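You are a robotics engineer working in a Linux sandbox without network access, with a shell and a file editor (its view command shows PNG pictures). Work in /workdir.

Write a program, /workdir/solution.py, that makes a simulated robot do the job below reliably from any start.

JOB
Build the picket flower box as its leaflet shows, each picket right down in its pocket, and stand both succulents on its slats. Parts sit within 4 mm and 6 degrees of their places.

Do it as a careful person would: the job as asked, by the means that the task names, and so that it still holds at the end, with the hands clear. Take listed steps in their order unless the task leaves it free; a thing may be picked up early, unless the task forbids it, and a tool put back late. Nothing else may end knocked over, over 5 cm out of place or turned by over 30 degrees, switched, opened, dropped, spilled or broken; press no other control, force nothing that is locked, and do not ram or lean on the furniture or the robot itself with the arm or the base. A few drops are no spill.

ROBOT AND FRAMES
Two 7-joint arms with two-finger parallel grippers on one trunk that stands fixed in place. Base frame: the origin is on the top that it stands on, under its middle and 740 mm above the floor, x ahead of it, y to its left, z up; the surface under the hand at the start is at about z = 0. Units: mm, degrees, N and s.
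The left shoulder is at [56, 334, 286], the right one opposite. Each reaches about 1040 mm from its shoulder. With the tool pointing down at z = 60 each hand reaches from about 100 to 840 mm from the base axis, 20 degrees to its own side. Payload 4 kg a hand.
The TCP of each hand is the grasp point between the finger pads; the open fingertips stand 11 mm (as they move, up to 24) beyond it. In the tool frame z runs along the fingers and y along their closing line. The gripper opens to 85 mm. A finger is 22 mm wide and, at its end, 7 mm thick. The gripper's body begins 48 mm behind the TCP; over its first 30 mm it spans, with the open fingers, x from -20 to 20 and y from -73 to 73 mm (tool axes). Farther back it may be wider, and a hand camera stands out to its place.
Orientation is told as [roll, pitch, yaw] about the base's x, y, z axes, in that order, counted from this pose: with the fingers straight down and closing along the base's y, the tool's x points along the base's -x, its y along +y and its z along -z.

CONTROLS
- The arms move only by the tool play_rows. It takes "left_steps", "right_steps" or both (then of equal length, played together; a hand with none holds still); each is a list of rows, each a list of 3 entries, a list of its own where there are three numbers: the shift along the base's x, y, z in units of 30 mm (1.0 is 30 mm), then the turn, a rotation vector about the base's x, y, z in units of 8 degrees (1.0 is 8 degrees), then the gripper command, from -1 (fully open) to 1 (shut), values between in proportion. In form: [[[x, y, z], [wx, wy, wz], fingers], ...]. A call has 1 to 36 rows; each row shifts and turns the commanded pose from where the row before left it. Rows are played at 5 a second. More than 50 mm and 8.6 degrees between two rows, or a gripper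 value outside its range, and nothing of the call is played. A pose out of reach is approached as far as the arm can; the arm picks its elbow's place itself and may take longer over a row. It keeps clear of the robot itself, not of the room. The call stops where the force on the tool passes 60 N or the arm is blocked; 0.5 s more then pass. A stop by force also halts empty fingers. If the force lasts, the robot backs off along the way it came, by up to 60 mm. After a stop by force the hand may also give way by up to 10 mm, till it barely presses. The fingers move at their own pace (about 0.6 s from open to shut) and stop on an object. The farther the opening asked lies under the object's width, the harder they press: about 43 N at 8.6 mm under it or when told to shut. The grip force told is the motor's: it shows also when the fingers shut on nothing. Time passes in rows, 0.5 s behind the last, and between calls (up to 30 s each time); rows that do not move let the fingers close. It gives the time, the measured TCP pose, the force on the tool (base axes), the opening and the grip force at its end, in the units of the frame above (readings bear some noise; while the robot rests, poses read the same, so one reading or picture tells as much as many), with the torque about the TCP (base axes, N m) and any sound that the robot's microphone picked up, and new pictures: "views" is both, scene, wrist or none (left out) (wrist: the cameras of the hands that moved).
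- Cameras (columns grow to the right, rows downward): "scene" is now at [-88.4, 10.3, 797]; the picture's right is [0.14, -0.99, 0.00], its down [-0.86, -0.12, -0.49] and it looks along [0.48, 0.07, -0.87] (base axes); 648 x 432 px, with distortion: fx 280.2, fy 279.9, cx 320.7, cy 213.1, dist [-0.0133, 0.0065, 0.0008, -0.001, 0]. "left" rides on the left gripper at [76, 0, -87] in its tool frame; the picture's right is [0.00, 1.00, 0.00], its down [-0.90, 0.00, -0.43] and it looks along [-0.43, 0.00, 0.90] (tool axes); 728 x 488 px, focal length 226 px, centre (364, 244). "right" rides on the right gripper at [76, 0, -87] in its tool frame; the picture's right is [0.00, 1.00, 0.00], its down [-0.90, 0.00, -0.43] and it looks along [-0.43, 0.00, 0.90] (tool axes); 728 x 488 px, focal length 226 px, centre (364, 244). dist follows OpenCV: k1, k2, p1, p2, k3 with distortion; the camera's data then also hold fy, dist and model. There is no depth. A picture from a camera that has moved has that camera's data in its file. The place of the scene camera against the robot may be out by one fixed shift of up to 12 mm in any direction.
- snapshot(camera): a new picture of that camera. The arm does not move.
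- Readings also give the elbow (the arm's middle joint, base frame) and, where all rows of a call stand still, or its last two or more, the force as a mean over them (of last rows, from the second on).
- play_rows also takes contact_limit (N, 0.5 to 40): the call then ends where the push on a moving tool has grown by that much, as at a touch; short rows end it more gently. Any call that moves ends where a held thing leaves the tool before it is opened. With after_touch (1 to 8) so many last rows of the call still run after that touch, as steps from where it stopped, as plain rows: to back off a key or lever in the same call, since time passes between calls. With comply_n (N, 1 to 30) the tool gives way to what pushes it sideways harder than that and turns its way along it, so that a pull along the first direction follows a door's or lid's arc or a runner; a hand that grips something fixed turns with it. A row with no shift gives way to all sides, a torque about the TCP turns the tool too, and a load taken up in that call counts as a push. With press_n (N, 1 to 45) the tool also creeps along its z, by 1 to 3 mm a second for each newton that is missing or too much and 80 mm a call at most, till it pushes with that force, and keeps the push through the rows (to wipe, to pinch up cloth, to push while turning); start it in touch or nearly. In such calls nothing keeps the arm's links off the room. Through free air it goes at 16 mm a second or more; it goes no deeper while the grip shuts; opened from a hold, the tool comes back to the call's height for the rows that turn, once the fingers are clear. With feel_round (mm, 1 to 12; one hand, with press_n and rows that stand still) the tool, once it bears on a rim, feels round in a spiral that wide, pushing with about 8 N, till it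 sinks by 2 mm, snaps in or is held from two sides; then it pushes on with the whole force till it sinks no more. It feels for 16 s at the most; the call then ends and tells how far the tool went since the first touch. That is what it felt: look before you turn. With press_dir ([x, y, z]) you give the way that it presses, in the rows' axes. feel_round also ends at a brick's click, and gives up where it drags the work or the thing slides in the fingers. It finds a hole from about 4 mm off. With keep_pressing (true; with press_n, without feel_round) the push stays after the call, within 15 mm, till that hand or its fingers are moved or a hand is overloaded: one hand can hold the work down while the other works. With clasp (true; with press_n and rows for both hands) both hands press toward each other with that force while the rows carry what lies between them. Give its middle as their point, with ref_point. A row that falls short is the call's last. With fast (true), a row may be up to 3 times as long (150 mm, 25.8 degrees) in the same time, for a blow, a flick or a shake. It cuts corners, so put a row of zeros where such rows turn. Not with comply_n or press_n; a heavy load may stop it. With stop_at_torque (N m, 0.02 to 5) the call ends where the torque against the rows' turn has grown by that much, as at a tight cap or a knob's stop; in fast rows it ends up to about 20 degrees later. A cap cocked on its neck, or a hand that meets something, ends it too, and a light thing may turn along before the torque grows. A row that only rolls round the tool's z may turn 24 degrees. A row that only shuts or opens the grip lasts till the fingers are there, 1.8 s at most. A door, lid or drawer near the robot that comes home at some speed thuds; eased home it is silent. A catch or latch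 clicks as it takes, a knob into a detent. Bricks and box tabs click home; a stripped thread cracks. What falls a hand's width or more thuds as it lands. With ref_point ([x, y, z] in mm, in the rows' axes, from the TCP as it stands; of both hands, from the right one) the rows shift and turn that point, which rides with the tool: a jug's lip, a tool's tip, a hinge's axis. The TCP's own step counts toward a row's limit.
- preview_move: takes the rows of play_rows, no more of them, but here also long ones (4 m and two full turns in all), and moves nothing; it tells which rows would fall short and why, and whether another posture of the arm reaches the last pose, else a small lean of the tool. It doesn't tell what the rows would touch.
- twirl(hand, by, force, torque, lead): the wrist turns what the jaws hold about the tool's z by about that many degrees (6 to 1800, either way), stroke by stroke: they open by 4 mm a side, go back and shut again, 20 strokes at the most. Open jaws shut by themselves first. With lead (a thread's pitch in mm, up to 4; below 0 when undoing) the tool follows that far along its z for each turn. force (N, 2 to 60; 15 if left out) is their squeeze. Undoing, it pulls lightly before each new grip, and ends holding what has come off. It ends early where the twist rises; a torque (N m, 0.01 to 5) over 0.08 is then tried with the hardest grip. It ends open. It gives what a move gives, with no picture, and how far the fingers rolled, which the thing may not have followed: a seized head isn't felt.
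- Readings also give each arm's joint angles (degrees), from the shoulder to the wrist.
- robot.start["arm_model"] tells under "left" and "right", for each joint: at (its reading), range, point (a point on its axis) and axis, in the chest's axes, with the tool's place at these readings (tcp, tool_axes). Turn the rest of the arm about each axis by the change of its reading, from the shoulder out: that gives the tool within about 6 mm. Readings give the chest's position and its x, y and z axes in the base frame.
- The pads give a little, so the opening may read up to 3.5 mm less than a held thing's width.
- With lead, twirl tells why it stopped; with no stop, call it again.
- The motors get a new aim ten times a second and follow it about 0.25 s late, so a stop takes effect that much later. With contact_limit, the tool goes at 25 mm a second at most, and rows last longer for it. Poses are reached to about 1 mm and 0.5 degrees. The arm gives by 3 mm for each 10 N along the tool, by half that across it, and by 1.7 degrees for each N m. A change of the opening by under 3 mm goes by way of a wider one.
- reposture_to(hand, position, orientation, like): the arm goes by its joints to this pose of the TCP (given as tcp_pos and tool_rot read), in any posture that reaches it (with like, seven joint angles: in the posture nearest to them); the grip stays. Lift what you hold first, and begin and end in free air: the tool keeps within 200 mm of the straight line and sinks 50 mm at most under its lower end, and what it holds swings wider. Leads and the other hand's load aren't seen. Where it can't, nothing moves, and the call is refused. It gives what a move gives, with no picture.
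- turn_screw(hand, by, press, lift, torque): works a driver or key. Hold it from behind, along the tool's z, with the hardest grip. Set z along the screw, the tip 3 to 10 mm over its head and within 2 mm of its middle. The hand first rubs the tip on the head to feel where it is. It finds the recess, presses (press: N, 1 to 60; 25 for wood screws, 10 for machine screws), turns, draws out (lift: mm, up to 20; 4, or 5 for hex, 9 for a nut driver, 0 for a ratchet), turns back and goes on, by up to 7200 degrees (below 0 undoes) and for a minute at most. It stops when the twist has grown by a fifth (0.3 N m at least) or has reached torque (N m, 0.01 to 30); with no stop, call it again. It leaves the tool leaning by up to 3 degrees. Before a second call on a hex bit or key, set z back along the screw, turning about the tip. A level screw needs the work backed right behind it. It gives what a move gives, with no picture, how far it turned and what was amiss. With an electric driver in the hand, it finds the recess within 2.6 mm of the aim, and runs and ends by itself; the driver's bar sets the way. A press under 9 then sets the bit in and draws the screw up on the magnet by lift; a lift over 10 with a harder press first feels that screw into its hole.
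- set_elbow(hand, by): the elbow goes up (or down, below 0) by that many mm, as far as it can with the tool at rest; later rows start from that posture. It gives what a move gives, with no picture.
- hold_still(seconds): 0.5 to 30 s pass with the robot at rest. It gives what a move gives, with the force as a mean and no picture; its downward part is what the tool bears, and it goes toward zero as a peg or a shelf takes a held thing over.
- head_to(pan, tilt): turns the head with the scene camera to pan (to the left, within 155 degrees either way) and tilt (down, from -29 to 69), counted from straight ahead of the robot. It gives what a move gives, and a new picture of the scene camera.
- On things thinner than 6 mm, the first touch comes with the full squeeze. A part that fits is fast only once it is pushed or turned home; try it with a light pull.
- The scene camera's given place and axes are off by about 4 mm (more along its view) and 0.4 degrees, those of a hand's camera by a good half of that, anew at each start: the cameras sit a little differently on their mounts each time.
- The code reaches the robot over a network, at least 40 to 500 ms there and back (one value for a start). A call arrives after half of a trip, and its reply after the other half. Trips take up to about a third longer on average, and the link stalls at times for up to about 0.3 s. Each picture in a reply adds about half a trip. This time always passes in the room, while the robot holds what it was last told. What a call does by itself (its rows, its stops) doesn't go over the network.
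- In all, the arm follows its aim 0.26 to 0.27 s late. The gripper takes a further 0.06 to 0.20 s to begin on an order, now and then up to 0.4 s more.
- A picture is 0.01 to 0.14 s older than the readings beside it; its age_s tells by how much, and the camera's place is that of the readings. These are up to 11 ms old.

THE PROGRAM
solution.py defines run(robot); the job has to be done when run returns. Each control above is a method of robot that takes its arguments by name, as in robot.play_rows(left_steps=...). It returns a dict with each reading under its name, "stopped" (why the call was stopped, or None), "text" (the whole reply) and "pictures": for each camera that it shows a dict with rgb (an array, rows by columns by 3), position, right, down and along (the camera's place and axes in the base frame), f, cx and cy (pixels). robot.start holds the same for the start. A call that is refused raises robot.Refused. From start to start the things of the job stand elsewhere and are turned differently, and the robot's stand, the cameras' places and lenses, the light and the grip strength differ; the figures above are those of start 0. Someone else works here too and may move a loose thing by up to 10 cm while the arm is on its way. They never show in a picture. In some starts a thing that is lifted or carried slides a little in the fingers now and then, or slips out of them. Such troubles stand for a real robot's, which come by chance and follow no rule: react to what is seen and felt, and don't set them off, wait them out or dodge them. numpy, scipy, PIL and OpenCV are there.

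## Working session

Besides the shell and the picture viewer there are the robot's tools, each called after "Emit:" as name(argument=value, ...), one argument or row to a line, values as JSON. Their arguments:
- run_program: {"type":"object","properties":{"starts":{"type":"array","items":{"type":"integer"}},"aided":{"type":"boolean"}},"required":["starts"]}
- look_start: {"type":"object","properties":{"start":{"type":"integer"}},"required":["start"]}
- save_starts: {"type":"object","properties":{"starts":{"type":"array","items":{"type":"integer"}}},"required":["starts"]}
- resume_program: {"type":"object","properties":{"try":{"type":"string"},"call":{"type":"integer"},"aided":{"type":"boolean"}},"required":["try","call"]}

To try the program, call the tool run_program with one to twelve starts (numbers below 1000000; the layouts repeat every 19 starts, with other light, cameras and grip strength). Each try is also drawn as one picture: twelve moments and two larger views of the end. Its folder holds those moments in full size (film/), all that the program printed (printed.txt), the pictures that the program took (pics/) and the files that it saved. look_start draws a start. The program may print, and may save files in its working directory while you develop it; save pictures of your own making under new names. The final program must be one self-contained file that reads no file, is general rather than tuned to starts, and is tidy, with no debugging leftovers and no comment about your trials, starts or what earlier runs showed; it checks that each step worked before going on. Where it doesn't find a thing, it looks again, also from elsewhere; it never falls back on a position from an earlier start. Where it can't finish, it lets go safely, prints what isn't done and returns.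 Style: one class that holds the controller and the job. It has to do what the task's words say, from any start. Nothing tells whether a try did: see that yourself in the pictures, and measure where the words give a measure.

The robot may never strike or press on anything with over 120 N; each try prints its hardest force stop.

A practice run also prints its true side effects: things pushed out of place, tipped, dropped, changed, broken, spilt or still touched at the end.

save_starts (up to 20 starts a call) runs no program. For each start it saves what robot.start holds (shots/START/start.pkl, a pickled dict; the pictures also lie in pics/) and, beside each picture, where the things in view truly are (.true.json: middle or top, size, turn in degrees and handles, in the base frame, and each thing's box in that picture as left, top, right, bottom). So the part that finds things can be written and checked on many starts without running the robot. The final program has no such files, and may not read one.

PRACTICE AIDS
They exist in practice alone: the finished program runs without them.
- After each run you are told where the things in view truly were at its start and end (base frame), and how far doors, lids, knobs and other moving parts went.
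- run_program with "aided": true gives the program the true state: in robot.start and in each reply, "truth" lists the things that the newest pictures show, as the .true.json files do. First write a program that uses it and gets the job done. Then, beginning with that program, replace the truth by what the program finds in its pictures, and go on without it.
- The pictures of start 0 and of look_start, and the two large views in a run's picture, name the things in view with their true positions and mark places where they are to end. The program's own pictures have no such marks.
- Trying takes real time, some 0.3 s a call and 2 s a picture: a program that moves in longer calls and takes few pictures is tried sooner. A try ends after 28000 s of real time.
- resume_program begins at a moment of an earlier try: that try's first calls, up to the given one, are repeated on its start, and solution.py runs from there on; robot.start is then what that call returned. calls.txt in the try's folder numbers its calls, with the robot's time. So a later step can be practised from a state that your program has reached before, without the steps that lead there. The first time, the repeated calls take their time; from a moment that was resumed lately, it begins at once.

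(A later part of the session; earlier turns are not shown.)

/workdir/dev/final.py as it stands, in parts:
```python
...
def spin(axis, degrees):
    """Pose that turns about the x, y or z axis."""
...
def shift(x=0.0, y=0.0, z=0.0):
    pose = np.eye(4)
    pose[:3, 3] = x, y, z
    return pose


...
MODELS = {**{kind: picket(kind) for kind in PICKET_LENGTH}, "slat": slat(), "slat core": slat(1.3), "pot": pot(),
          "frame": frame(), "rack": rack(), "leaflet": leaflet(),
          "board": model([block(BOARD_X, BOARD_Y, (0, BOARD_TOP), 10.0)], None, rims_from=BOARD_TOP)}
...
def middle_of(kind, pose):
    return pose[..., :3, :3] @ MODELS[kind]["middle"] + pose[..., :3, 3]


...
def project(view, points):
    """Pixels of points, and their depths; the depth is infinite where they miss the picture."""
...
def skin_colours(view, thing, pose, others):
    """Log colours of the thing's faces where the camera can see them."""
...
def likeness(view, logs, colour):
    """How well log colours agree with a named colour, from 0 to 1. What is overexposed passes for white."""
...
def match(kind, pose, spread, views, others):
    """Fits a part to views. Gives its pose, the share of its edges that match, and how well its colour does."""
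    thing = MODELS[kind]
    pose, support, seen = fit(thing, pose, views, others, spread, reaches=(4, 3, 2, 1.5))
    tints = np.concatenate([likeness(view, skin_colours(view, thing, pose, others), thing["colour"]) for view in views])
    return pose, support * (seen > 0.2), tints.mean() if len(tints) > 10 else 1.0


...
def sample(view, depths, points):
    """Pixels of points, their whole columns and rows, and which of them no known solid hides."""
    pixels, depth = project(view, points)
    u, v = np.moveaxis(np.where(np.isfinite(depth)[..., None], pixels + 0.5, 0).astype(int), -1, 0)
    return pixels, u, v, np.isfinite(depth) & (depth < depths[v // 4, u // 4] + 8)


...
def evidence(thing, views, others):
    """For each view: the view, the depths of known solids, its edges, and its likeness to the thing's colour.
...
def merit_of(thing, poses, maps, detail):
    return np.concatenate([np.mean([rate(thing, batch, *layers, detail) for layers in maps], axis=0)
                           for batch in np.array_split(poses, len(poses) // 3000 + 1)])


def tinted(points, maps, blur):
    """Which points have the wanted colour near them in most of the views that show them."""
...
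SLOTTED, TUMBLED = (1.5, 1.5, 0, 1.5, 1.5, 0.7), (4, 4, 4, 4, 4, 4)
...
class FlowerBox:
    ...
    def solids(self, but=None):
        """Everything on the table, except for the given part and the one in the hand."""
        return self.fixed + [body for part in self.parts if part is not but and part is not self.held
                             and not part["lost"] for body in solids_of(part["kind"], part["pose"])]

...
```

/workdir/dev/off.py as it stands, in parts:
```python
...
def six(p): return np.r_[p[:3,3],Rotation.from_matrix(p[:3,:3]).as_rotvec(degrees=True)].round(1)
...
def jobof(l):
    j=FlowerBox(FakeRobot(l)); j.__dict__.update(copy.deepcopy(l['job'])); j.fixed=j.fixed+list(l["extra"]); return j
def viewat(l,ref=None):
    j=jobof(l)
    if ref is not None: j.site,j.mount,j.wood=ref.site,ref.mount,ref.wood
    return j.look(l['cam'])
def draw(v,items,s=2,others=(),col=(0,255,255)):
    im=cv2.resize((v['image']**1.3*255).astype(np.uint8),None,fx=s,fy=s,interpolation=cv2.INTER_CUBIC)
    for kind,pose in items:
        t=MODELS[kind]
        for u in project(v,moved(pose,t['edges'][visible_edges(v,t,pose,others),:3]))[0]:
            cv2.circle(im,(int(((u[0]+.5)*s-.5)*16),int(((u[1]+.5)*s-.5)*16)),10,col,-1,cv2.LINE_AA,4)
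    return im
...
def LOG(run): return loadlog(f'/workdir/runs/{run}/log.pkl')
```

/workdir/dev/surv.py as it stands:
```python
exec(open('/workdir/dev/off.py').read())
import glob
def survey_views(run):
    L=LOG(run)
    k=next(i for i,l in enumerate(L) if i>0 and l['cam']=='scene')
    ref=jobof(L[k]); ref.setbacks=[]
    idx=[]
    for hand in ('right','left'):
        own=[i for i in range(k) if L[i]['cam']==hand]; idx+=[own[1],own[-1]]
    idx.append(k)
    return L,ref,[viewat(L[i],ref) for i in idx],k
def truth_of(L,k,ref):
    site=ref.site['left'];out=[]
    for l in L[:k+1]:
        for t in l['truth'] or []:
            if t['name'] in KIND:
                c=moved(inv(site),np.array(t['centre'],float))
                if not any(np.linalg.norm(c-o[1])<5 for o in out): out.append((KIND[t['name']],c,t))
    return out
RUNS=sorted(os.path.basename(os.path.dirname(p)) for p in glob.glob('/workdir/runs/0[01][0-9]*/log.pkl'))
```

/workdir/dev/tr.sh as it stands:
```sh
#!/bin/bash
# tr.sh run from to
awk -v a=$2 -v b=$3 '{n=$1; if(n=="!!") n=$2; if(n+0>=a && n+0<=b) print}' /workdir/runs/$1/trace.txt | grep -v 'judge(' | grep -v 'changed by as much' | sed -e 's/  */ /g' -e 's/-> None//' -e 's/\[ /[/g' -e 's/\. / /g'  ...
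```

```bash
cd /workdir && for r in runs/01[1-4]*/; do echo "$(basename $r): $(grep -E 'pick\(move\((left|right) <slat|lay_in' $r/trace.txt | sed -E 's/.*grip \[ *([-0-9.]+) +[-0-9.]+ +[-0-9.]+ +[-0-9.]+ +([-0-9.]+) +([-0-9.]+).*/| g\1/; s/.*lay_in.*-> (True|False).*/\1/' | tr '\n' ' ')"; done; dev/tr.sh 014_start31 36 135 200 | grep -v 'travel\|spot\|track_frame' | head -70
```

```text
011_start12: | g0. False True | g2.2 True 
011_start16: | g2.2 True | g-60. False True 
011_start18: | g0. True | g2.2 False False False False False False False False False False False False False False False 
011_start4: | g0. False True | g2.2 | g-40. True 
011_start6: | g0. False False False False True | g2.2 False False True 
011_start7: | g0. True | g2.2 True 
012_start10: | g0. False True | g2.2 True 
012_start11: | g2.2 True | g50. True 
012_start13: | g0. True | g2.2 False False True 
012_start15: | g0.     48 lay_in(right, seat(slat [23.  0. 66.]), [ 23.  -0.  66.   0.  -0. -90.], 0) RAISED the part slipped out of the fingers | g-56.5 True | g-40. True 
012_start18: | g0. True | g2.2 True 
012_start6: | g0. True | g2.2 True 
012_start8: | g0. | g0. | g2.2 False True | g10. | g0. True 
012_start9: | g0. True | g2.2 True 
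013_start20: 
013_start22: 
013_start28: 
013_start37: 
014_start19: | g2.2 True | g-36.9 True 
014_start21: | g2.2 True | g-10. True 
014_start26: | g0. False True | g2.2 True 
014_start31: | g0. | g2.2 True | g0. True 
014_start33: | g0. True | g2.2 False False True 
014_start35: | g2.2 True | g-60. False True 
014_start39: | g0. True | g2.2 True 
014_start56: | g0. False True | g2.2 False True 
37 fill(seat(slat [23 0 66]))  cpu29
 37 pick(move(right <slat [14.9 285.1 12 0 0 0.1] L> cost 96 grip [0 0 26.4 -180 0 0 ] open 46/37 to [23 0 66 0 0 90])) RAISED the part slipped out of the fingers
 41 confirm(<slat [14.9 285.1 12 0 0 0.1] L>, [view10]) -> True <slat [14.7 284.7 12 0 0 -0.1] L>
 !! 47 play_rows ['stopped in row 7 (right hand): the held thing left the tool; the commanded pose is now the measured one']
 47 recover()  
 49 hunt(<slat [14.7 283.9 26.5 -0.1 0 -0.3] L LOST>)  <slat [14.4 285.4 12.1 7.6 -0.1 -0.4] T> cpu15
 64 detour(<slat [14.4 285.4 12.1 7.6 -0.1 -0.4] T>, seat(slat [23 0 66]))  
 64 pick(move(left <slat [14.6 344.9 12 0 0 -0.2] L> cost 103 grip [2.2 0 28.3 -179 0 18.8] open 46/37 to [23 0 66 0 0 90])) -> True gap 27.9
 67 confirm(<slat [14.6 344.9 12 0 0 -0.2] L>, [view15]) -> True <slat [14.2 344.9 12 0 0 -0.1] L>
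 72 put(left, seat(slat [23 0 66]), [23 0 66 0 0 90]) -> True 
 72 plain_ground(left, [23 0 98 0 0 90]) -> [23 -30 98 0 0 90] 
 75 track_load(left, view16)  [1.8 0.6 27.4 179.1 0 -18 ]
 75 lay_in(left, seat(slat [23 0 66]), [23 0 66 0 0 90], 0) -> True [2 0.6 27.9 179.1 0 -18.3]
 77 sink( -13, 1.50, 10) -> 0.56 off [0.1 -0.4] F [0.1, 0.2, 0.3] T [-0.01, 0.01, -0.02]
 84 sink( -5, 1.20, 6) -> 0.25 off [0 0.2] F [-0.2, 0.1, 0.7] T [-0.01, 0.03, 0.01]
 85 release(left, 37.00)  
 87 inspect([<slat [23 0 66 0 0 90] S seated>], left)  
 90 is_seated(<slat [23 0 66 0 0 90] S seated>, [view17]) -> True 
90 fill(seat(slat [-23 0 66]))  cpu76
 90 detour(<slat [14.4 285.4 12.1 7.6 -0.1 -0.4] T>, seat(slat [-23 0 66]))  
 90 detour(<slat [14.4 285.4 12.1 7.6 -0.1 -0.4] T>, seat(slat [-23 0 66]))  
 90 drag(<slat [14.4 285.4 12.1 7.6 -0.1 -0.4] T>)  <slat [14.4 285.4 12.1 7.6 -0.1 -0.4] T LOST>
 95 hunt(<slat [14.4 285.4 12.1 7.6 -0.1 -0.4] T LOST>)  <slat [34.6 293.7 12.2 -7.7 0.2 0.2] T> cpu12
 108 detour(<slat [34.6 293.7 12.2 -7.7 0.2 0.2] T>, seat(slat [-23 0 66]))  
 108 detour(<slat [34.6 293.7 12.2 -7.7 0.2 0.2] T>, seat(slat [-23 0 66]))  
 108 drag(<slat [34.6 293.7 12.2 -7.7 0.2 0.2] T>)  <slat [34.6 293.7 12.2 -7.7 0.2 0.2] T LOST>
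 113 hunt(<slat [34.6 293.7 12.2 -7.7 0.2 0.2] T LOST>)  <slat [56.7 291 14 0.3 -34.3 -176.5] T> cpu13
 120 reposture(left, [45.5 385.1 290.7 -180 0 -0.2])  q[-9 2 -18 108 0 70 -9]
 126 detour(<slat [56.7 291 14 0.3 -34.3 -176.5] T>, seat(slat [-23 0 66]))  
 126 detour(<slat [56.7 291 14 0.3 -34.3 -176.5] T>, seat(slat [-23 0 66]))  
 126 drag(<slat [56.7 291 14 0.3 -34.3 -176.5] T>)  <slat [56.7 291 14 0.3 -34.3 -176.5] T LOST>
 131 hunt(<slat [56.7 291 14 0.3 -34.3 -176.5] T LOST>)  <slat [80.6 294.3 12.1 5.5 0.4 0.3] T> cpu13
```

```bash
cd /workdir && awk '/49 hunt/,/64 detour/' runs/014_start31/trace.txt | cut -c1-170; awk '/113 hunt/,/126 detour/' runs/014_start31/trace.txt | grep judge | cut -c1-170; cat dev/hunts.py; cat /tmp/h4.py
```

```text
  49 hunt(<slat [ 14.7 283.9  26.5  -0.1   0.   -0.3] L LOST>) -> None <slat [ 14.4 285.4  12.1   7.6  -0.1  -0.4] T> cpu15
    49 travel(left, [-55.3 313.9 290.  127.3 127.3   0. ], 85.00) -> None q[   2   -9  -22  118   -4   71 -114]
      49 travel(right, [  25.8 -440.   340.   180.     0.     0. ], 85.00) -> None q[-12   5  28  95  -2  80  40]
    55 travel(left, [ 24.7 373.9 290.  180.   -0.    0. ], 85.00) -> None q[  3  -1  -8 110   0  71 -11]
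    58 travel(left, [ 32.7 223.9 290.  173.9 -46.6   0. ], 85.00) -> None q[ 17   9 -21 101   3  71  -9]
    61 travel(left, [-107.3  223.9  290.   173.9  -46.6    0. ], 85.00) -> None q[ 24  -5 -27 114  -2  71 -20]
    64 spot(slat, [view11, view12, view13, view14], [[arr, [4, 4, 0, 0, 0, 4]], [arr, [4, 4, 0, 0, 0, 4]], [arr, [1.50, 1.50, 0, 1.50, 1.50, 0.70]], [arr, [4, 4, 4, 4, 4,
      judge(slat [11, 12, 13, 14]) [ 14.4 283.9  12.    0.    0.   -0.3] 0.91 0.56
      judge(slat [11, 12, 13, 14]) [ 14.4 283.9  12.    0.    0.   -0.3] 0.91 0.56
      judge(slat [11, 12, 13, 14]) [ 14.4 283.9  12.    0.    0.   -0.3] 0.91 0.56
      judge(slat [11, 12, 13, 14]) [ 14.4 283.9  12.    0.    0.   -0.3] 0.91 0.56
      judge(slat [11, 12, 13, 14]) [ 14.4 283.9  12.    0.    0.   -0.3] 0.91 0.56
      judge(slat [11, 12, 13, 14]) [ 14.4 283.9  12.    0.    0.   -0.3] 0.91 0.56
      judge(slat [11, 12, 13, 14]) [ 14.4 283.9  12.    0.    0.   -0.3] 0.91 0.56
      judge(slat [11, 12, 13, 14]) [ 14.4 283.9  12.    0.    0.   -0.3] 0.91 0.56
      judge(slat [11, 12, 13, 14]) [ 14.4 288.4  26.   90.   -0.5  -0.5] 0.75 0.99
      judge(slat [11, 12, 13, 14]) [ 14.4 288.4  26.   90.   -0.5  -0.5] 0.75 0.99
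      judge(slat [11, 12, 13, 14]) [ 14.3 274.4  26.    0.7 127.  127. ] 0.74 0.99
      judge(slat [11, 12, 13, 14]) [ 14.4 288.6  26.   90.   -0.2  -0.2] 0.74 0.99
      judge(slat [11, 12, 13, 14]) [ 14.3 274.4  26.    0.6 127.  127. ] 0.74 0.99
      judge(slat [11, 12, 13, 14]) [ 14.5 293.7  26.   90.    0.7   0.7] 0.76 0.99
      judge(slat [11, 12, 13, 14]) [ 14.4 293.7  26.   90.    0.8   0.8] 0.76 0.98
      judge(slat [11, 12, 13, 14]) [ 14.4 279.7  26.    0.9 126.9 126.9] 0.72 0.99
      judge(slat [11, 12, 13, 14]) [ 14.4 284.2  12.    1.9  -0.   -0.3] 0.92 0.56
      judge(slat [11, 12, 13, 14]) [ 14.4 284.3  11.9   2.3  -0.   -0.3] 0.92 0.56
      judge(slat [11, 12, 13, 14]) [ 14.4 283.9  26.1   0.5 179.9  -2.8] 0.91 0.56
      judge(slat [11, 12, 13, 14]) [  14.4  283.9   26.    -0.5 -180.     2.2] 0.92 0.56
      judge(slat [11, 12, 13, 14]) [ 14.4 285.3  27.3 161.8  -0.5   0.6] 0.83 0.82
      judge(slat [11, 12, 13, 14]) [ 14.4 285.   27.2 163.4  -0.5   0.5] 0.84 0.79
      judge(slat [11, 12, 13, 14]) [ 14.4 285.4  12.1   7.6  -0.1  -0.4] 0.90 0.71
      judge(slat [11, 12, 13, 14]) [ 14.4 285.4  12.1   7.6  -0.1  -0.4] 0.91 0.71
  64 detour(<slat [ 14.4 285.4  12.1   7.6  -0.1  -0.4] T>, seat(slat [23.  0. 66.])) -> None 
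      judge(slat [22, 23, 24, 25]) [ 56.7 293.9  12.    0.    0.    0.2] 0.94 0.59
      judge(slat [22, 23, 24, 25]) [ 56.7 293.9  12.    0.    0.    0.1] 0.94 0.59
      judge(slat [22, 23, 24, 25]) [ 56.7 293.9  12.    0.    0.    0.2] 0.94 0.59
      judge(slat [22, 23, 24, 25]) [ 56.7 293.9  12.    0.    0.    0.1] 0.94 0.59
      judge(slat [22, 23, 24, 25]) [ 56.8 291.5  12.    0.    0.   -2.3] 0.78 0.68
      judge(slat [22, 23, 24, 25]) [ 56.8 293.3  12.    0.    0.   -0.5] 0.91 0.59
      judge(slat [22, 23, 24, 25]) [ 56.7 291.3  12.    0.    0.   -2.6] 0.78 0.69
      judge(slat [22, 23, 24, 25]) [  70.6  294.    12.    -0.    -0.  -179.7] 0.76 0.58
      judge(slat [22, 23, 24, 25]) [ 56.6 298.3  26.   90.    0.    0. ] 0.75 0.99
      judge(slat [22, 23, 24, 25]) [ 56.3 300.4  26.   90.    1.4   1.4] 0.67 0.99
      judge(slat [22, 23, 24, 25]) [ 56.5 284.4  26.    0.5 127.1 127.1] 0.74 0.99
      judge(slat [22, 23, 24, 25]) [  56.7  288.8   26.     1.1 -126.8 -126.8] 0.75 0.99
      judge(slat [22, 23, 24, 25]) [ 56.5 302.5  26.   90.    0.2   0.2] 0.73 0.99
      judge(slat [22, 23, 24, 25]) [ 56.5 302.6  26.   90.    0.5   0.5] 0.75 0.99
      judge(slat [22, 23, 24, 25]) [ 43.3 298.3  26.   90.   -0.3  -0.3] 0.60 0.99
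      judge(slat [22, 23, 24, 25]) [  56.7  293.9   11.6   -0.1    1.3 -179.8] 0.95 0.58
      judge(slat [22, 23, 24, 25]) [  56.7  294.1   11.6   -0.1    2.8 -179.8] 0.95 0.58
      judge(slat [22, 23, 24, 25]) [ 56.8 294.1  25.7 176.8   0.2  -0.2] 0.94 0.65
      judge(slat [22, 23, 24, 25]) [  56.7  296.9   13.4    0.    32.9 -176.7] 0.86 0.85
      judge(slat [22, 23, 24, 25]) [  56.7  296.9   13.5    0.1   33.3 -176.6] 0.84 0.85
      judge(slat [22, 23, 24, 25]) [  56.7  291.    14.     0.3  -34.3 -176.5] 0.87 0.87
      judge(slat [22, 23, 24, 25]) [  56.7  291.8   26.5    0.5 -176.8  -33.5] 0.85 0.85
      judge(slat [22, 23, 24, 25]) [  56.7  293.7   11.8   -0.4   -2.2 -179.8] 0.95 0.65
exec(open('/workdir/dev/surv.py').read())
import re
def collect(runs):
    H=[]
    for run in runs:
        T=[re.sub(r'\s+',' ',l) for l in open(f'/workdir/runs/{run}/trace.txt')];L=None
        for i,t in enumerate(T):
            m=re.match(r' ?(\d+) hunt\(<(\w+)',t)
            if not m: continue
            if L is None: L=LOG(run)
            call=int(m.group(1));kind=m.group(2);idx=[]
            for k,l in enumerate(L):
                if l['call']>call and not idx: idx=[k]
            if not idx: continue
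            first=L[idx[0]]; lost=[p for p in first['job']['parts'] if p['lost'] and p['kind']==kind]
            if not lost: continue
            for k in range(idx[0]+1,min(idx[0]+5,len(L))):
                q=[p for p in L[k]['job']['parts'] if p['lost'] and p['kind']==kind]
                if q and np.allclose(q[0]['pose'],lost[0]['pose']): idx.append(k)
                else: break
            site=first['job']['site']['left'];tr=[]
            for k in idx:
                for t in L[k]['truth'] or []:
                    if KIND.get(t['name'])==kind:
                        c=moved(inv(site),np.array(t['centre'],float))
                        if all(np.linalg.norm(middle_of(kind,p['pose'])-c)>9 for p in first['job']['parts'] if not p['lost'] and p['kind']==kind) and all(np.linalg.norm(c-o[0])>3 for o in tr): tr.append((c,t['yaw'],t['tilt']))
            if len(idx)>1 and tr: H.append(dict(run=run,call=call,kind=kind,logs=[{**L[k],'truth':None} for k in idx],truth=tr))
    return H
def setup(h):
    j=jobof(h['logs'][0]);part=[p for p in j.parts if p['lost'] and p['kind']==h['kind']][0]
    return j,part,[viewat(l) for l in h['logs']]
exec(open('/workdir/dev/hunts.py').read())
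H=pickle.load(open(os.environ.get('HUNTS','/tmp/hunts.pkl'),'rb'))
if len(sys.argv)>1: P[:]=eval(sys.argv[1])
def one(i):
    h=H[i];j,part,views=setup(h);kind=h['kind'];th=MODELS[kind];others=j.solids(part);maps=evidence(th,views,others);whole=stacked(others)
    c=middle_of(kind,part['pose']);t0=time.process_time()
    fam=j.resting_places(kind,c[:2],200,part)+j.tumbled_places(kind,c,140,part);hits=[]
    for seeds,spread in fam:
        seeds=seeds[tinted(middle_of(kind,seeds),maps,41 if kind=='pot' else 5)]
        seeds=seeds[distances(middle_of(kind,seeds),whole)>3]
        if len(seeds) and spread!=SLOTTED: seeds=search(th,seeds,maps,np.multiply(spread,1.2))
        for s in seeds:
            p,su,t=match(kind,s,spread,views,others)
            if su>0.55 and t>0.3 and not overlaps(kind,p,whole): hits.append((merit_of(th,p[None],maps,400)[0],su,min(np.linalg.norm(middle_of(kind,p)-x[0]) for x in h['truth']),{LEVEL:'L',ROUND:'R',SLOTTED:'S',TUMBLED:'T'}[spread]))
    def best(f): 
        b=max([x for x in hits if f(x[2])],key=lambda x:x[0]+x[1],default=None);return '%5.2f %.2f%s'%(b[0],b[1],b[3]) if b else '     -     '
    return '%2d %-5s%d true %.2f found %s near %s ghost %s %2.0fs'%(i,kind,len(views),merit_of(th,h['pose'][None],maps,400)[0] if 'pose' in h else 0,best(lambda d:d<6),best(lambda d:6<=d<30),best(lambda d:d>=30),time.process_time()-t0)
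import multiprocessing as mp
cv2.setNumThreads(1)
with mp.Pool(2) as pool:
    for r in pool.imap(one,eval(sys.argv[2]) if len(sys.argv)>2 else range(len(H))): print(r,flush=True)
```

```bash
cd /workdir && cat > /tmp/a1.py <<'E'
exec(open('/workdir/dev/off.py').read())
L=LOG('014_start31')
ims=[]
for n in (11,12,13,14):
    v=viewat(L[n]); p=shift(14.4,283.9,12)@spin('z',-0.3)
    c=project(v,np.array([[14.4,283.9,19]]))[0][0].astype(int)
    im=(v['image']**2*255).astype(np.uint8)
    im=im[max(0,c[1]-80):c[1]+80,max(0,c[0]-100):c[0]+100]
    ims.append(cv2.resize(im,(600,480),interpolation=cv2.INTER_CUBIC))
    j=jobof(L[n]); th=MODELS['slat']
    for name,sel in (('top',th['skin'][:,5]>0.9),('side',np.abs(th['skin'][:,4])>0.9)):
        t={**th,'skin':th['skin'][sel]}
        cs=skin_colours(v,t,p,[])
        if len(cs): print(n,name,np.median(cs,0),np.median(cs,0)-v['wood'],v['wood'])
cv2.imwrite('/tmp/a1.png',np.vstack([np.hstack(ims[:2]),np.hstack(ims[2:])])[...,::-1])
E
python /tmp/a1.py
```

```text
11 top [ 0.19 -0.29 -0.6 ] [-0.07  0.06  0.27] [ 0.27 -0.35 -0.88]
11 side [ 0.31 -0.48 -2.01] [ 0.05 -0.13 -1.13] [ 0.27 -0.35 -0.88]
12 top [ 0.19 -0.29 -0.61] [-0.08  0.06  0.27] [ 0.27 -0.35 -0.88]
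12 side [ 0.3  -0.47 -2.15] [ 0.03 -0.13 -1.28] [ 0.27 -0.35 -0.88]
13 top [ 0.2  -0.3  -0.65] [-0.07  0.05  0.22] [ 0.27 -0.35 -0.88]
13 side [ 0.33 -0.53 -1.94] [ 0.06 -0.19 -1.07] [ 0.27 -0.35 -0.88]
14 top [ 0.19 -0.29 -0.59] [-0.07  0.06  0.28] [ 0.27 -0.35 -0.88]
14 side [ 0.34 -0.53 -2.16] [ 0.07 -0.18 -1.28] [ 0.27 -0.35 -0.88]
```

View /tmp/a1.png

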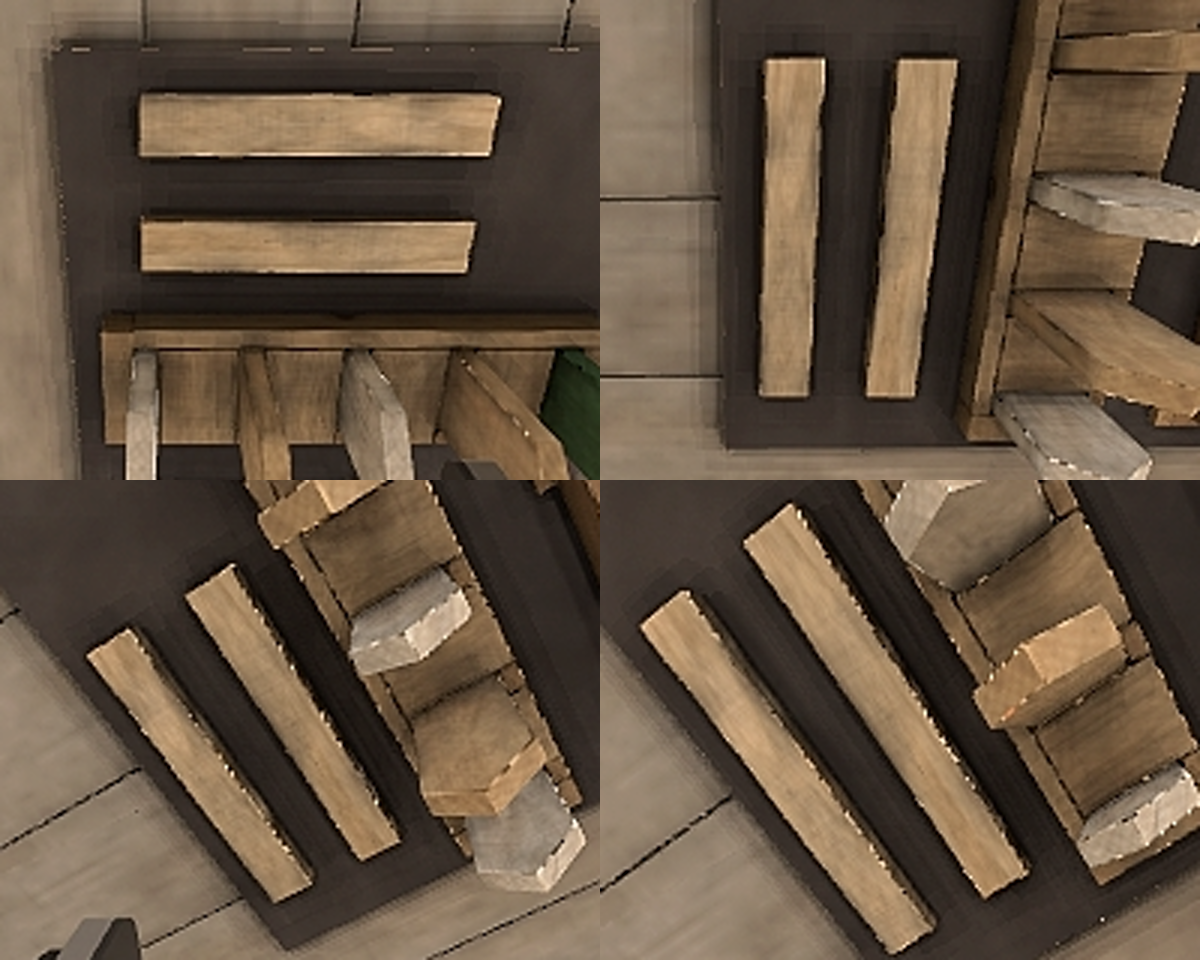

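```bash
cd /workdir && grep -n "spot(white" -A14 runs/014_start56/trace.txt | cut -c1-150 | sed -e 's/  */ /g' | head -60; cat > /tmp/a2.py <<'E'
exec(open('/workdir/dev/surv.py').read())
L,ref,views,k=survey_views('014_start56')
ref.parts=[p for p in jobof(L[k+1]).parts]
p=shift(-13,-205,12)@spin('z',90)
o=ref.solids()
th=MODELS['white'];maps=evidence(th,views,o)
q,s,t=match('white',p,SLOTTED,views,o);print(six(q),s,t,merit_of(th,q[None],maps,400))
ims=[]
for v,m in zip(views,maps):
    cs=skin_colours(v,th,q,o); print(len(cs),np.median(cs,0)-v['wood'] if len(cs) else '',likeness(v,cs,'white').mean() if len(cs) else '',merit_of(th,q[None],[m],400),match('white',q,SLOTTED,[v],o)[1:])
    c=project(v,np.array([[-13,-205,80]]))[0][0].astype(int).clip((100,80),np.array(v['image'].shape[1::-1])-(100,80))
    im=draw(v,[('white',q)],3,o)
    ims.append(im[(c[1]-80)*3:(c[1]+80)*3,(c[0]-66)*3:(c[0]+66)*3])
ims.append(ims[0]*0)
cv2.imwrite('/tmp/a1.png',np.vstack([np.hstack(ims[:3]),np.hstack(ims[3:])])[...,::-1])
E
python /tmp/a2.py
```

```text
37: 37 spot(white, [view2, view4, view6, view8, view9], [[arr, [1.50, 1.50, 0, 1.50, 1.50, 0.70]]]) -> <white [ 44.3 204.2 12. -0.1 0.9 89.8] S
38- judge(white [2, 4, 6, 8, 9]) [ -70.5 -204.3 12. 0. -0.2 90. ] 0.93 0.89
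39- judge(white [2, 4, 6, 8, 9]) [-71. 204.7 12. 0.2 -0. 89.8] 0.89 0.85
40- judge(white [2, 4, 6, 8, 9]) [ 44.3 204.2 12. -0.1 0.9 89.8] 0.92 0.96
41: 37 spot(white, [view2, view4, view6, view8, view9], [[arr, [1.50, 1.50, 0, 1.50, 1.50, 0.70]]]) -> <white [-71. 204.7 12. 0.2 -0. 89.8] S
42- judge(white [2, 4, 6, 8, 9]) [ -70.5 -204.3 12. 0. -0.2 90. ] 0.93 0.89
43- judge(white [2, 4, 6, 8, 9]) [-71. 204.7 12. 0.2 -0. 89.8] 0.89 0.85
44: 37 spot(white, [view2, view4, view6, view8, view9], [[arr, [1.50, 1.50, 0, 1.50, 1.50, 0.70]]]) -> <white [ -70.5 -204.3 12. 0. -0.2 9
45- judge(white [2, 4, 6, 8, 9]) [ -70.5 -204.3 12. 0. -0.2 90. ] 0.93 0.89
46: 37 spot(white, [view2, view4, view6, view8, view9], [[arr, [1.50, 1.50, 0, 1.50, 1.50, 0.70]]]) -> None 
47- 37 spot(slat, [view2, view4, view6, view8, view9], [[arr, [4, 4, 0, 0, 0, 4]], [arr, [4, 4, 0, 0, 0, 4]], [arr, [1.50, 1.50, 0, 1.50, 1.50, 0.70]
48- judge(slat [2, 4, 6, 8, 9]) [ 15. 344.8 12. 0. 0. 0.1] 0.87 0.72
49- judge(slat [2, 4, 6, 8, 9]) [ 15. 344.8 12. 0. 0. 0.1] 0.87 0.72
50- judge(slat [2, 4, 6, 8, 9]) [ 15. 344.8 12. 0. 0. 0.1] 0.87 0.72
51- judge(slat [2, 4, 6, 8, 9]) [ 15. 344.8 12. 0. 0. 0.1] 0.87 0.72
52- judge(slat [2, 4, 6, 8, 9]) [ 15. 344.8 12. 0. 0. 0.1] 0.87 0.72
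53- judge(slat [2, 4, 6, 8, 9]) [ 15. 344.8 12. 0. 0. 0.1] 0.87 0.72
54- judge(slat [2, 4, 6, 8, 9]) [ 15. 344.8 12. 0. 0. 0.1] 0.87 0.72
55- judge(slat [2, 4, 6, 8, 9]) [ 15. 344.8 12. 0. 0. 0.1] 0.87 0.72
56- judge(slat [2, 4, 6, 8, 9]) [ 15.6 300.9 26. 90. 0.8 0.8] 0.59 0.74
57- judge(slat [2, 4, 6, 8, 9]) [ 15.3 300.9 26. 90. 0.8 0.8] 0.60 0.76
58- judge(slat [2, 4, 6, 8, 9]) [ 15.8 286.4 26. 0.8 -126.9 -126.9] 0.64 0.74
59- judge(slat [2, 4, 6, 8, 9]) [ 14.4 287.1 26. 1.4 -126.6 -126.6] 0.57 0.73
60- judge(slat [2, 4, 6, 8, 9]) [ 14.4 354.3 26. 89.9 4.9 4.9] 0.57 0.84
--
324: 269 spot(white, [view36], [[arr, [1.50, 1.50, 0, 1.50, 1.50, 0.70]]], <white [ 44.3 204.2 12. -0.1 0.9 89.8] S>) -> <white [ 44.3 205.
325- judge(white [36]) [ 44.3 205.7 12. -0.3 -0.3 89.9] 0.97 0.93
326- 276 put(left, seat(white [-29.3 98.3 22. ]), [ -29.3 98.3 22. -0. 0. -180. ]) -> True 
327- 276 travel(left, [-29.6 138.3 279.1 180. -0. -0.6]) -> None q[ 34 1 -6 111 0 68 -40]
328- 279 track_load(left, view37) -> None [ 0.6 -0.3 100.1 -0. -179.5 -0. ]
329- 280 sink(left, [ -29.3 98.3 22. -0. 0. -180. ], 55.00, 5.00, 5) -> 55.20 off [1.5 1. ] F [-0.6, -0.1, -0.4] T [0.06, 0.01, -0.01]
330- 282 sink(left, [ -29.3 98.3 22. -0. 0. -180. ], 47.00, 3.00, 5) -> 47.10 off [0.3 1.4] F [-1.0, 0.6, -0.4] T [-0.01, -0.06, 0.01]
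331- 286 sink(left, [ -29.3 98.3 22. -0. 0. -180. ], 28.00, 1.20, 5) -> 27.60 off [-0.3 -0.6] F [-0.4, 0.2, -0.8] T [-0.02, -0.01, 0.04
332- 287 sink(left, [ -29.3 98.3 22. -0. 0. -180. ], 6, 5.00, 12) -> 6.30 off [ 0.6 -0.4] F [-0.3, 0.1, 0.0] T [0.01, 0.01, 0.03]
333- 288 sink(left, [ -29.3 98.3 22. -0. 0. -180. ], -14, 1.20, 4) -> -0.10 off [ 0.2 -0. ] F [-0.6, -1.4, 1.3] T [-0.03, 0.02, -0.03]
334- !! 289 play_rows ["stopped in row 8 (left hand): the force on the tool changed by as much as was asked; the commanded pose now lies on the
335- 289 release(left, 30.00) -> None 
336- 291 inspect([<white [ -29.3 98.3 22. -0. 0. -180. ] S seated>], left) -> None 
337- 291 travel(left, [-60. 0. 270. 180. -0. 0.], 85.00) -> None q[ 51 13 -10 99 2 68 -62]
338- 294 track_frame(view38) -> None [315. 0.4 0. 0. 0. -0. ]
--
347: 297 spot(white, [view39], [[arr, [1.50, 1.50, 0, 1.50, 1.50, 0.70]]], <white [ -70.5 -204.3 12. 0. -0.2 90. ] S>) -> <white [ -71
348- judge(white [39]) [ -71.4 -204.4 12. -0.2 -0.4 89.9] 0.97 0.89
349- 302 put(left, seat(white [29.3 98.3 22. ]), [ 29.3 98.3 22. 0. -0. -180. ]) -> True 
350- 302 travel(left, [ 29.5 138.3 280.3 180. -0. 0.3]) -> None q[ 28 7 -7 105 1 68 -35]
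351- 305 track_load(left, view40) -> None [ -0.5 0. 93.6 0. 179.8 0. ]
352- 308 sink(left, [ 29.3 98.3 22. 0. -0. -180. ], 55.00, 5.00, 5) -> 56.25 off [-0.7 2.4] F [0.0, 0.3, -0.9] T [-0.02, -0.01, 0.03]
353- 310 sink(left, [ 29.3 98.3 22. 0. -0. -180. ], 47.00, 3.00, 5) -> 46.65 off [ 1. -0.4] F [-0.1, 0.1, 0.0] T [0.0, 0.03, -0.01]
354- 313 sink(left, [ 29.3 98.3 22. 0. -0. -180. ], 28.00, 1.20, 5) -> 29.95 off [-0. -0.3] F [-0.3, -2.2, 1.2] T [-0.19, 0.01, -0.07
355- 314 sink(left, [ 29.3 98.3 22. 0. -0. -180. ], 6, 5.00, 12) -> 5.25 off [ 0.6 -0.3] F [1.0, -2.6, 0.1] T [-0.16, -0.02, -0.06]
356- 315 sink(left, [ 29.3 98.3 22. 0. -0. -180. ], -14, 1.20, 4) -> 0.65 off [ 0.5 -0.3] F [0.4, -1.7, 0.6] T [-0.07, 0.01, -0.03]
357- !! 316 play_rows ["stopped in row 8 (left hand): the force on the tool changed by as much as was asked; the commanded pose now lies on the
358- 316 release(left, 30.00) -> None 
359- 318 inspect([<white [ 29.3 98.3 22. 0. -0. -180. ] S seated>], left) -> None 
360- 318 travel(left, [-60. 0. 270. 180. -0. 0.], 85.00) -> None q[ 48 13 -14 99 4 68 -63]
361- 321 track_frame(view41) -> None [315.1 0.3 0. 0. 0. -0. ]
--
371: 327 spot(white, [view42], [[arr, [1.50, 1.50, 0, 1.50, 1.50, 0.70]]], <white [-71. 204.7 12. 0.2 -0. 89.8] S>) -> <white [-72. 204.
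372- judge(white [42]) [-72. 204.9 12. -0.2 -0.2 90.4] 0.95 0.83
373- 332 put(right, seat(white [-29.3 -98.3 22. ]), [-29.3 -98.3 22. 0. 0. 0. ]) -> True 
[ -13.  -204.3   12.    -0.2    0.2   89.8] 0.852017937219731 0.9395417 [0.08]
56 [-0.11  0.14  0.07] 0.78510445 [0.02] (0.7391304347826086, np.float32(0.8113194))
178 [-0.14  0.18  0.67] 0.99868536 [0.47] (0.8971428571428571, np.float32(0.99868536))
0   [0.] (0.0, 1.0)
2 [-0.02 -0.03 -0.72] 0.0 [-0.09] (0.0, 1.0)
0   [0.] (0.0, 1.0)
```

View /tmp/a1.png

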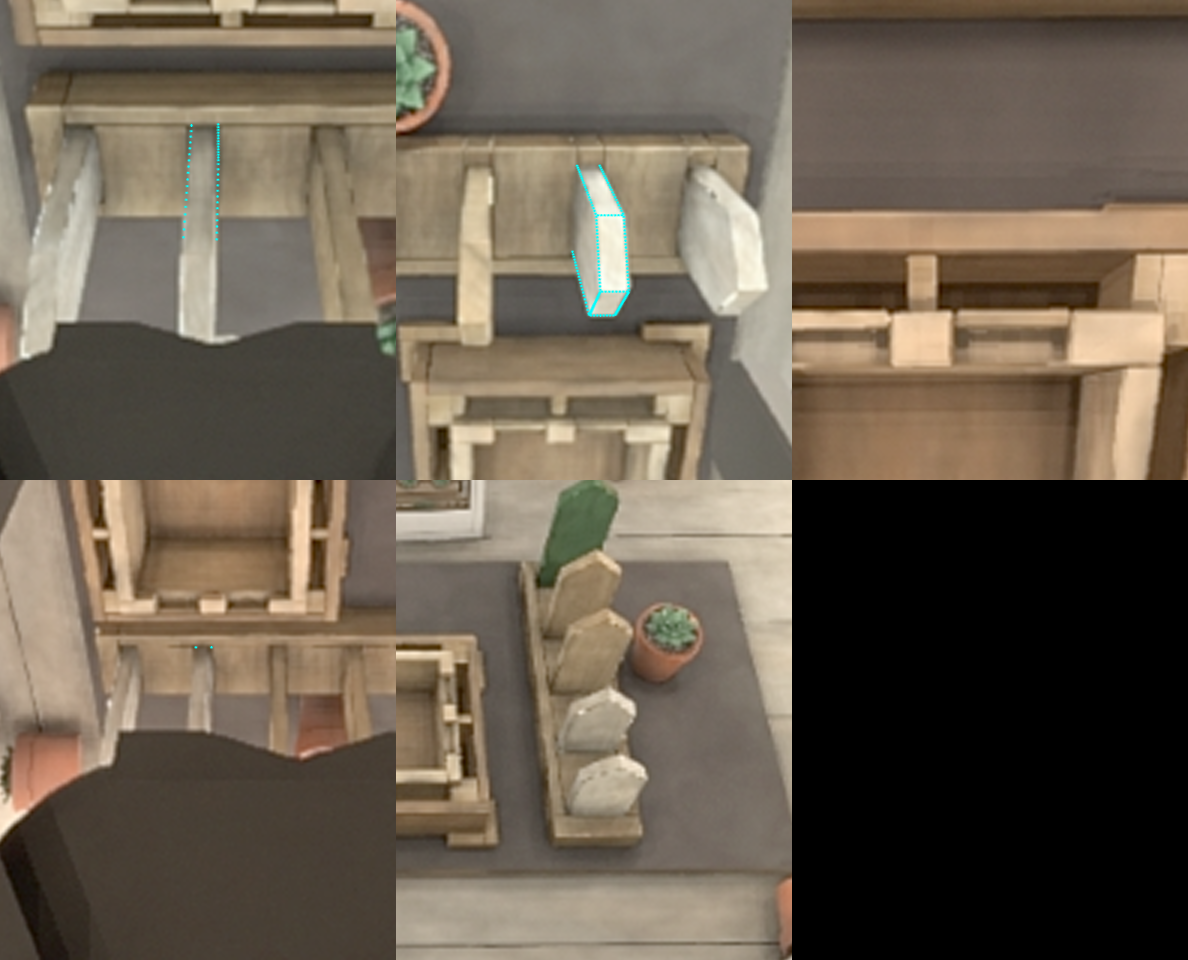

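```bash
cd /workdir && cat >> /tmp/a2.py <<'E'
for m in maps: print(tinted(middle_of('white',p[None]),[m],5), sample(m[0],m[1],middle_of('white',p[None]))[3])
print(tinted(middle_of('white',p[None]),maps,5))
E
python /tmp/a2.py | tail -6; n=$(grep -n "fill(seat(pot" runs/014_start39/trace.txt | head -1 | cut -d: -f2 | awk '{print $1}'); dev/tr.sh 014_start39 $n 1000 210 | grep -v 'spot(\|fill(seat([wgs]\|fill(seat(pi' | head -70; grep -A16 "is_seated(<pot" runs/014_start39/trace.txt | grep "judge(pot" | cut -c1-120; tail -25 runs/014_start39/printed.txt | cut -c1-250
```

```text
[ True] [ True]
[False] [ True]
[False] [False]
[False] [False]
[False] [False]
[ True]
 380 track_frame(view45)  [264.9 -102.4 0 0 0 -0.1]
 380 is_seated(<white [29.3 -98.3 22 0 0 -180 ] S seated>, [view45]) -> True 
380 fill(seat(pot [0 40 80]))  cpu41
 380 pick(move(right <pot [126.8 -330.5 12 0 0 0 ] R> cost 43 grip [0 0 52 -180 0 0] open 74/74 to [0 40 80 0 0 0])) -> False gap 74.5 cpu3
 380 travel(right, [126.8 -330.5 117.1 180 0 0 ], 74.50)  q[-18 22 0 120 0 38 17]
 380 travel(left, [74.3 440.1 340 180 0.2 0 ], 85.00)  q[27 -5 26 105 2 80 -2]
 385 confirm(<pot [126.8 -330.5 12 0 0 0 ] R>, [view46]) -> False <pot [52 -307.1 12 0 0 0 ] R LOST>
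 385 hunt(<pot [52 -307.1 12 0 0 0 ] R LOST>)  <pot [51.7 -307.9 12 0 0 0 ] R> cpu32
 385 travel(right, [12 -165.2 290 90 -155.9 0 ], 85.00)  q[13 -9 -2 118 0 71 -135]
 388 travel(right, [62 -217.1 290 180 0 0 ], 85.00)  q[17 -4 14 113 1 71 -4]
 391 travel(right, [70.1 -367.1 290 173.9 -46.6 0 ], 85.00)  q[2 1 30 109 0 70 -2]
 394 travel(right, [12 -345.2 290 90 -155.9 0 ], 85.00)  q[1 -8 25 117 4 71 -98]
 397 pick(move(right <pot [51.7 -307.9 12 0 0 0 ] R> cost 51 grip [0 0 52 -90 155.9 0 ] open 74/74 to [0 40 80 0 0 120])) -> True gap 55.9 cpu3
 397 travel(right, [51.7 -307.9 117.1 90 -155.9 0 ], 74.50)  q[1 15 22 134 -10 32 -92]
 400 confirm(<pot [51.7 -307.9 12 0 0 0 ] R>, [view51]) -> True <pot [51.7 -307.8 12 0 0 0 ] R>
 403 put(right, seat(pot [0 40 80]), [0 40 80 0 0 120]) -> True 
 403 travel(right, [-0.2 40 156.3 180 0 -0.3])  q[43 17 -11 119 4 44 -56]
 406 track_load(right, view52)  [1 -0.3 52.2 90 -155.8 -0.1]
 406 track_frame(view52)  [264.8 -102.5 0 0 0 -0.1]
 407 sink( -12, 1.20, 4) -> 0.12 off [-0.2 -0.3] F [-0.2, -0.4, -0.3] T [-0.02, 0.02, 0.0]
 408 release(right, 74.50)  
 410 inspect([<pot [0 40 80 0 0 120] R seated>], right)  
 410 travel(right, [-60 0 270 180 0 0], 85.00)  q[44 -2 -13 115 0 67 -58]
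 413 track_frame(view53)  [264.9 -102.5 0 0 0 -0.1]
 413 is_seated(<pot [0 40 80 0 0 120] R seated>, [view53]) -> True 
413 fill(seat(pot [0 -40 80]))  cpu4
 413 pick(move(right <pot [-86.2 -312.6 12 0 0 0 ] R> cost 102 grip [26 0 45 161.1 -43.2 -43.2] open 74/66 to [0 -40 80 0 0 30])) -> True gap 56.0 cpu3
 413 travel(right, [-86.2 -312.6 120.6 -161.1 43.2 43.2], 74.50)  q[-18 24 19 132 -5 56 11]
 416 confirm(<pot [-86.2 -312.6 12 0 0 0 ] R>, [view54]) -> True <pot [-86.5 -310.7 12 0 0 0 ] R> cpu3
 424 put(right, seat(pot [0 -40 80]), [0 -40 80 0 0 30]) -> True 
 424 travel(right, [0.2 -40 155.9 173.8 0 -46.7])  q[25 28 -3 110 -13 70 -21]
 427 track_load(right, view55)  [24.5 -0.1 46.5 161.1 -43.1 -43.2]
 427 track_frame(view55)  [264.9 -102.3 0 0 0 -0.2]
 429 sink( -12, 1.20, 4) -> -0.53 off [0.3 -0.2] F [1.0, -0.8, 0.4] T [-0.04, -0.02, 0.03]
 430 release(right, 65.50)  
 432 inspect([<pot [0 -40 80 0 0 30] R seated>], right)  
 432 travel(right, [-60 0 270 180 0 0], 85.00)  q[46 -2 -11 116 0 66 -57]
 435 track_frame(view56)  [265.1 -102.4 0 0 0 -0.1]
 435 is_seated(<pot [0 -40 80 0 0 30] R seated>, [view56]) -> True 
435 inspect([14], right)  
 435 travel(right, [-60 0 270 180 0 0], 85.00)  q[46 -2 -11 116 -1 66 -56]
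 438 track_frame(view57)  [265 -102.5 0 0 0 -0.1]
 438 is_seated(<green [68.8 0 22 0 0 90 ] S seated>, [view57]) -> True 
 438 is_seated(<green [-68.8 0 22 0 0 -90 ] S seated>, [view57]) -> True 
 438 is_seated(<pine [68.8 -58.6 22 0 0 -90 ] S seated>, [view57]) -> True 
 438 is_seated(<pine [-68.8 58.6 22 0 0 -90 ] S seated>, [view57]) -> True 
 438 is_seated(<pine [-68.8 -58.6 22 0 0 90 ] S seated>, [view57]) -> True 
 438 is_seated(<pine [68.8 58.6 22 0 0 90 ] S seated>, [view57]) -> True 
 438 is_seated(<white [-29.3 98.3 22 0 0 0 ] S seated>, [view57]) -> True 
 438 is_seated(<white [29.3 -98.3 22 0 0 -180 ] S seated>, [view57]) -> True 
 438 is_seated(<white [-29.3 -98.3 22 0 0 0 ] S seated>, [view57]) -> True 
 438 is_seated(<white [29.3 98.3 22 0 0 0 ] S seated>, [view57]) -> True 
 438 is_seated(<slat [23 0 66 0 0 90] S seated>, [view57]) -> True 
 438 is_seated(<slat [-23 0 66 0 0 -90] S seated>, [view57]) -> True 
 438 is_seated(<pot [0 40 80 0 0 120] R seated>, [view57]) -> True 
 438 is_seated(<pot [0 -40 80 0 0 30] R seated>, [view57]) -> True 
438 fill(seat(pot [0 40 80]))  
438 fill(seat(pot [0 -40 80]))  
438 travel(right, [74.1 -439.9 340 180 0.1 0 ], 85.00)  q[-8 5 33 96 -3 80 41]
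440 reposture(right, [74.1 -439.9 340 180 0.1 0 ])  q[-33 6 4 94 0 80 38]
      judge(pot [53]) [-0.1 39.2 80.   0.   0.   0. ] 0.97 1.00
      judge(pot [53]) [ 3.6 39.4 80.   0.   0.   0. ] 0.62 1.00
      judge(pot [53]) [-1.5 43.4 80.   0.   0.   0. ] 0.70 1.00
      judge(pot [53]) [-4.2 40.2 80.   0.   0.   0. ] 0.73 1.00
      judge(pot [53]) [-0.1 39.1 80.   0.   0.   0. ] 0.97 1.00
        judge(pot [54]) [ -86.5 -310.7   12.     0.     0.     0. ] 0.96 0.91
        judge(pot [54]) [ -86.5 -310.7   12.     0.     0.     0. ] 0.96 0.91
        judge(pot [54]) [ -86.5 -310.7   12.     0.     0.     0. ] 0.96 0.91
        judge(pot [54]) [ -97.9 -306.9    0.     0.     0.     0. ] 0.56 0.97
        judge(pot [54]) [-100.3 -306.7    0.     0.     0.     0. ] 0.63 0.98
        judge(pot [54]) [-104.8 -300.8    0.     0.     0.     0. ] 0.58 0.87
      judge(pot [56]) [  1.2 -41.   80.    0.    0.    0. ] 0.78 1.00
      judge(pot [56]) [  2.2 -40.7  80.    0.    0.    0. ] 0.95 1.00
      judge(pot [56]) [  0.3 -37.   80.    0.    0.    0. ] 0.60 1.00
      judge(pot [56]) [ -1.6 -41.7  80.    0.    0.    0. ] 0.73 1.00
      judge(pot [56]) [ -0.1 -44.8  80.    0.    0.    0. ] 0.71 1.00
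    judge(pot [57]) [-0.5 39.5 80.   0.   0.   0. ] 1.00 1.00
    judge(pot [57]) [ 0.3 43.6 80.   0.   0.   0. ] 0.72 1.00
    judge(pot [57]) [-4.6 40.2 80.   0.   0.   0. ] 0.69 1.00
    judge(pot [57]) [-0.5 39.5 80.   0.   0.   0. ] 1.00 1.00
    judge(pot [57]) [  2.  -40.4  80.    0.    0.    0. ] 0.98 1.00
    judge(pot [57]) [  2.  -40.4  80.    0.    0.    0. ] 0.97 1.00
    judge(pot [57]) [ -0.1 -36.8  80.    0.    0.    0. ] 0.63 1.00
    judge(pot [57]) [ -1.8 -41.2  80.    0.    0.    0. ] 0.77 1.00
    judge(pot [57]) [ -0.2 -44.5  80.    0.    0.    0. ] 0.67 1.00
 380 pick(move(right <pot [ 126.8 -330.5 12. 0. 0. 0. ] R> cost 43 grip [ 0. -0. 52. -180. -0. -0.] open 74/74 to [ 0. 40. 80. 0. 
 385 hunt(<pot [ 52. -307.1 12. 0. 0. 0. ] R LOST>) -> None <pot [ 51.7 -307.9 12. 0. 0. 0. ] R> cpu32
calls 442 clock 1163.7 probes 14
```

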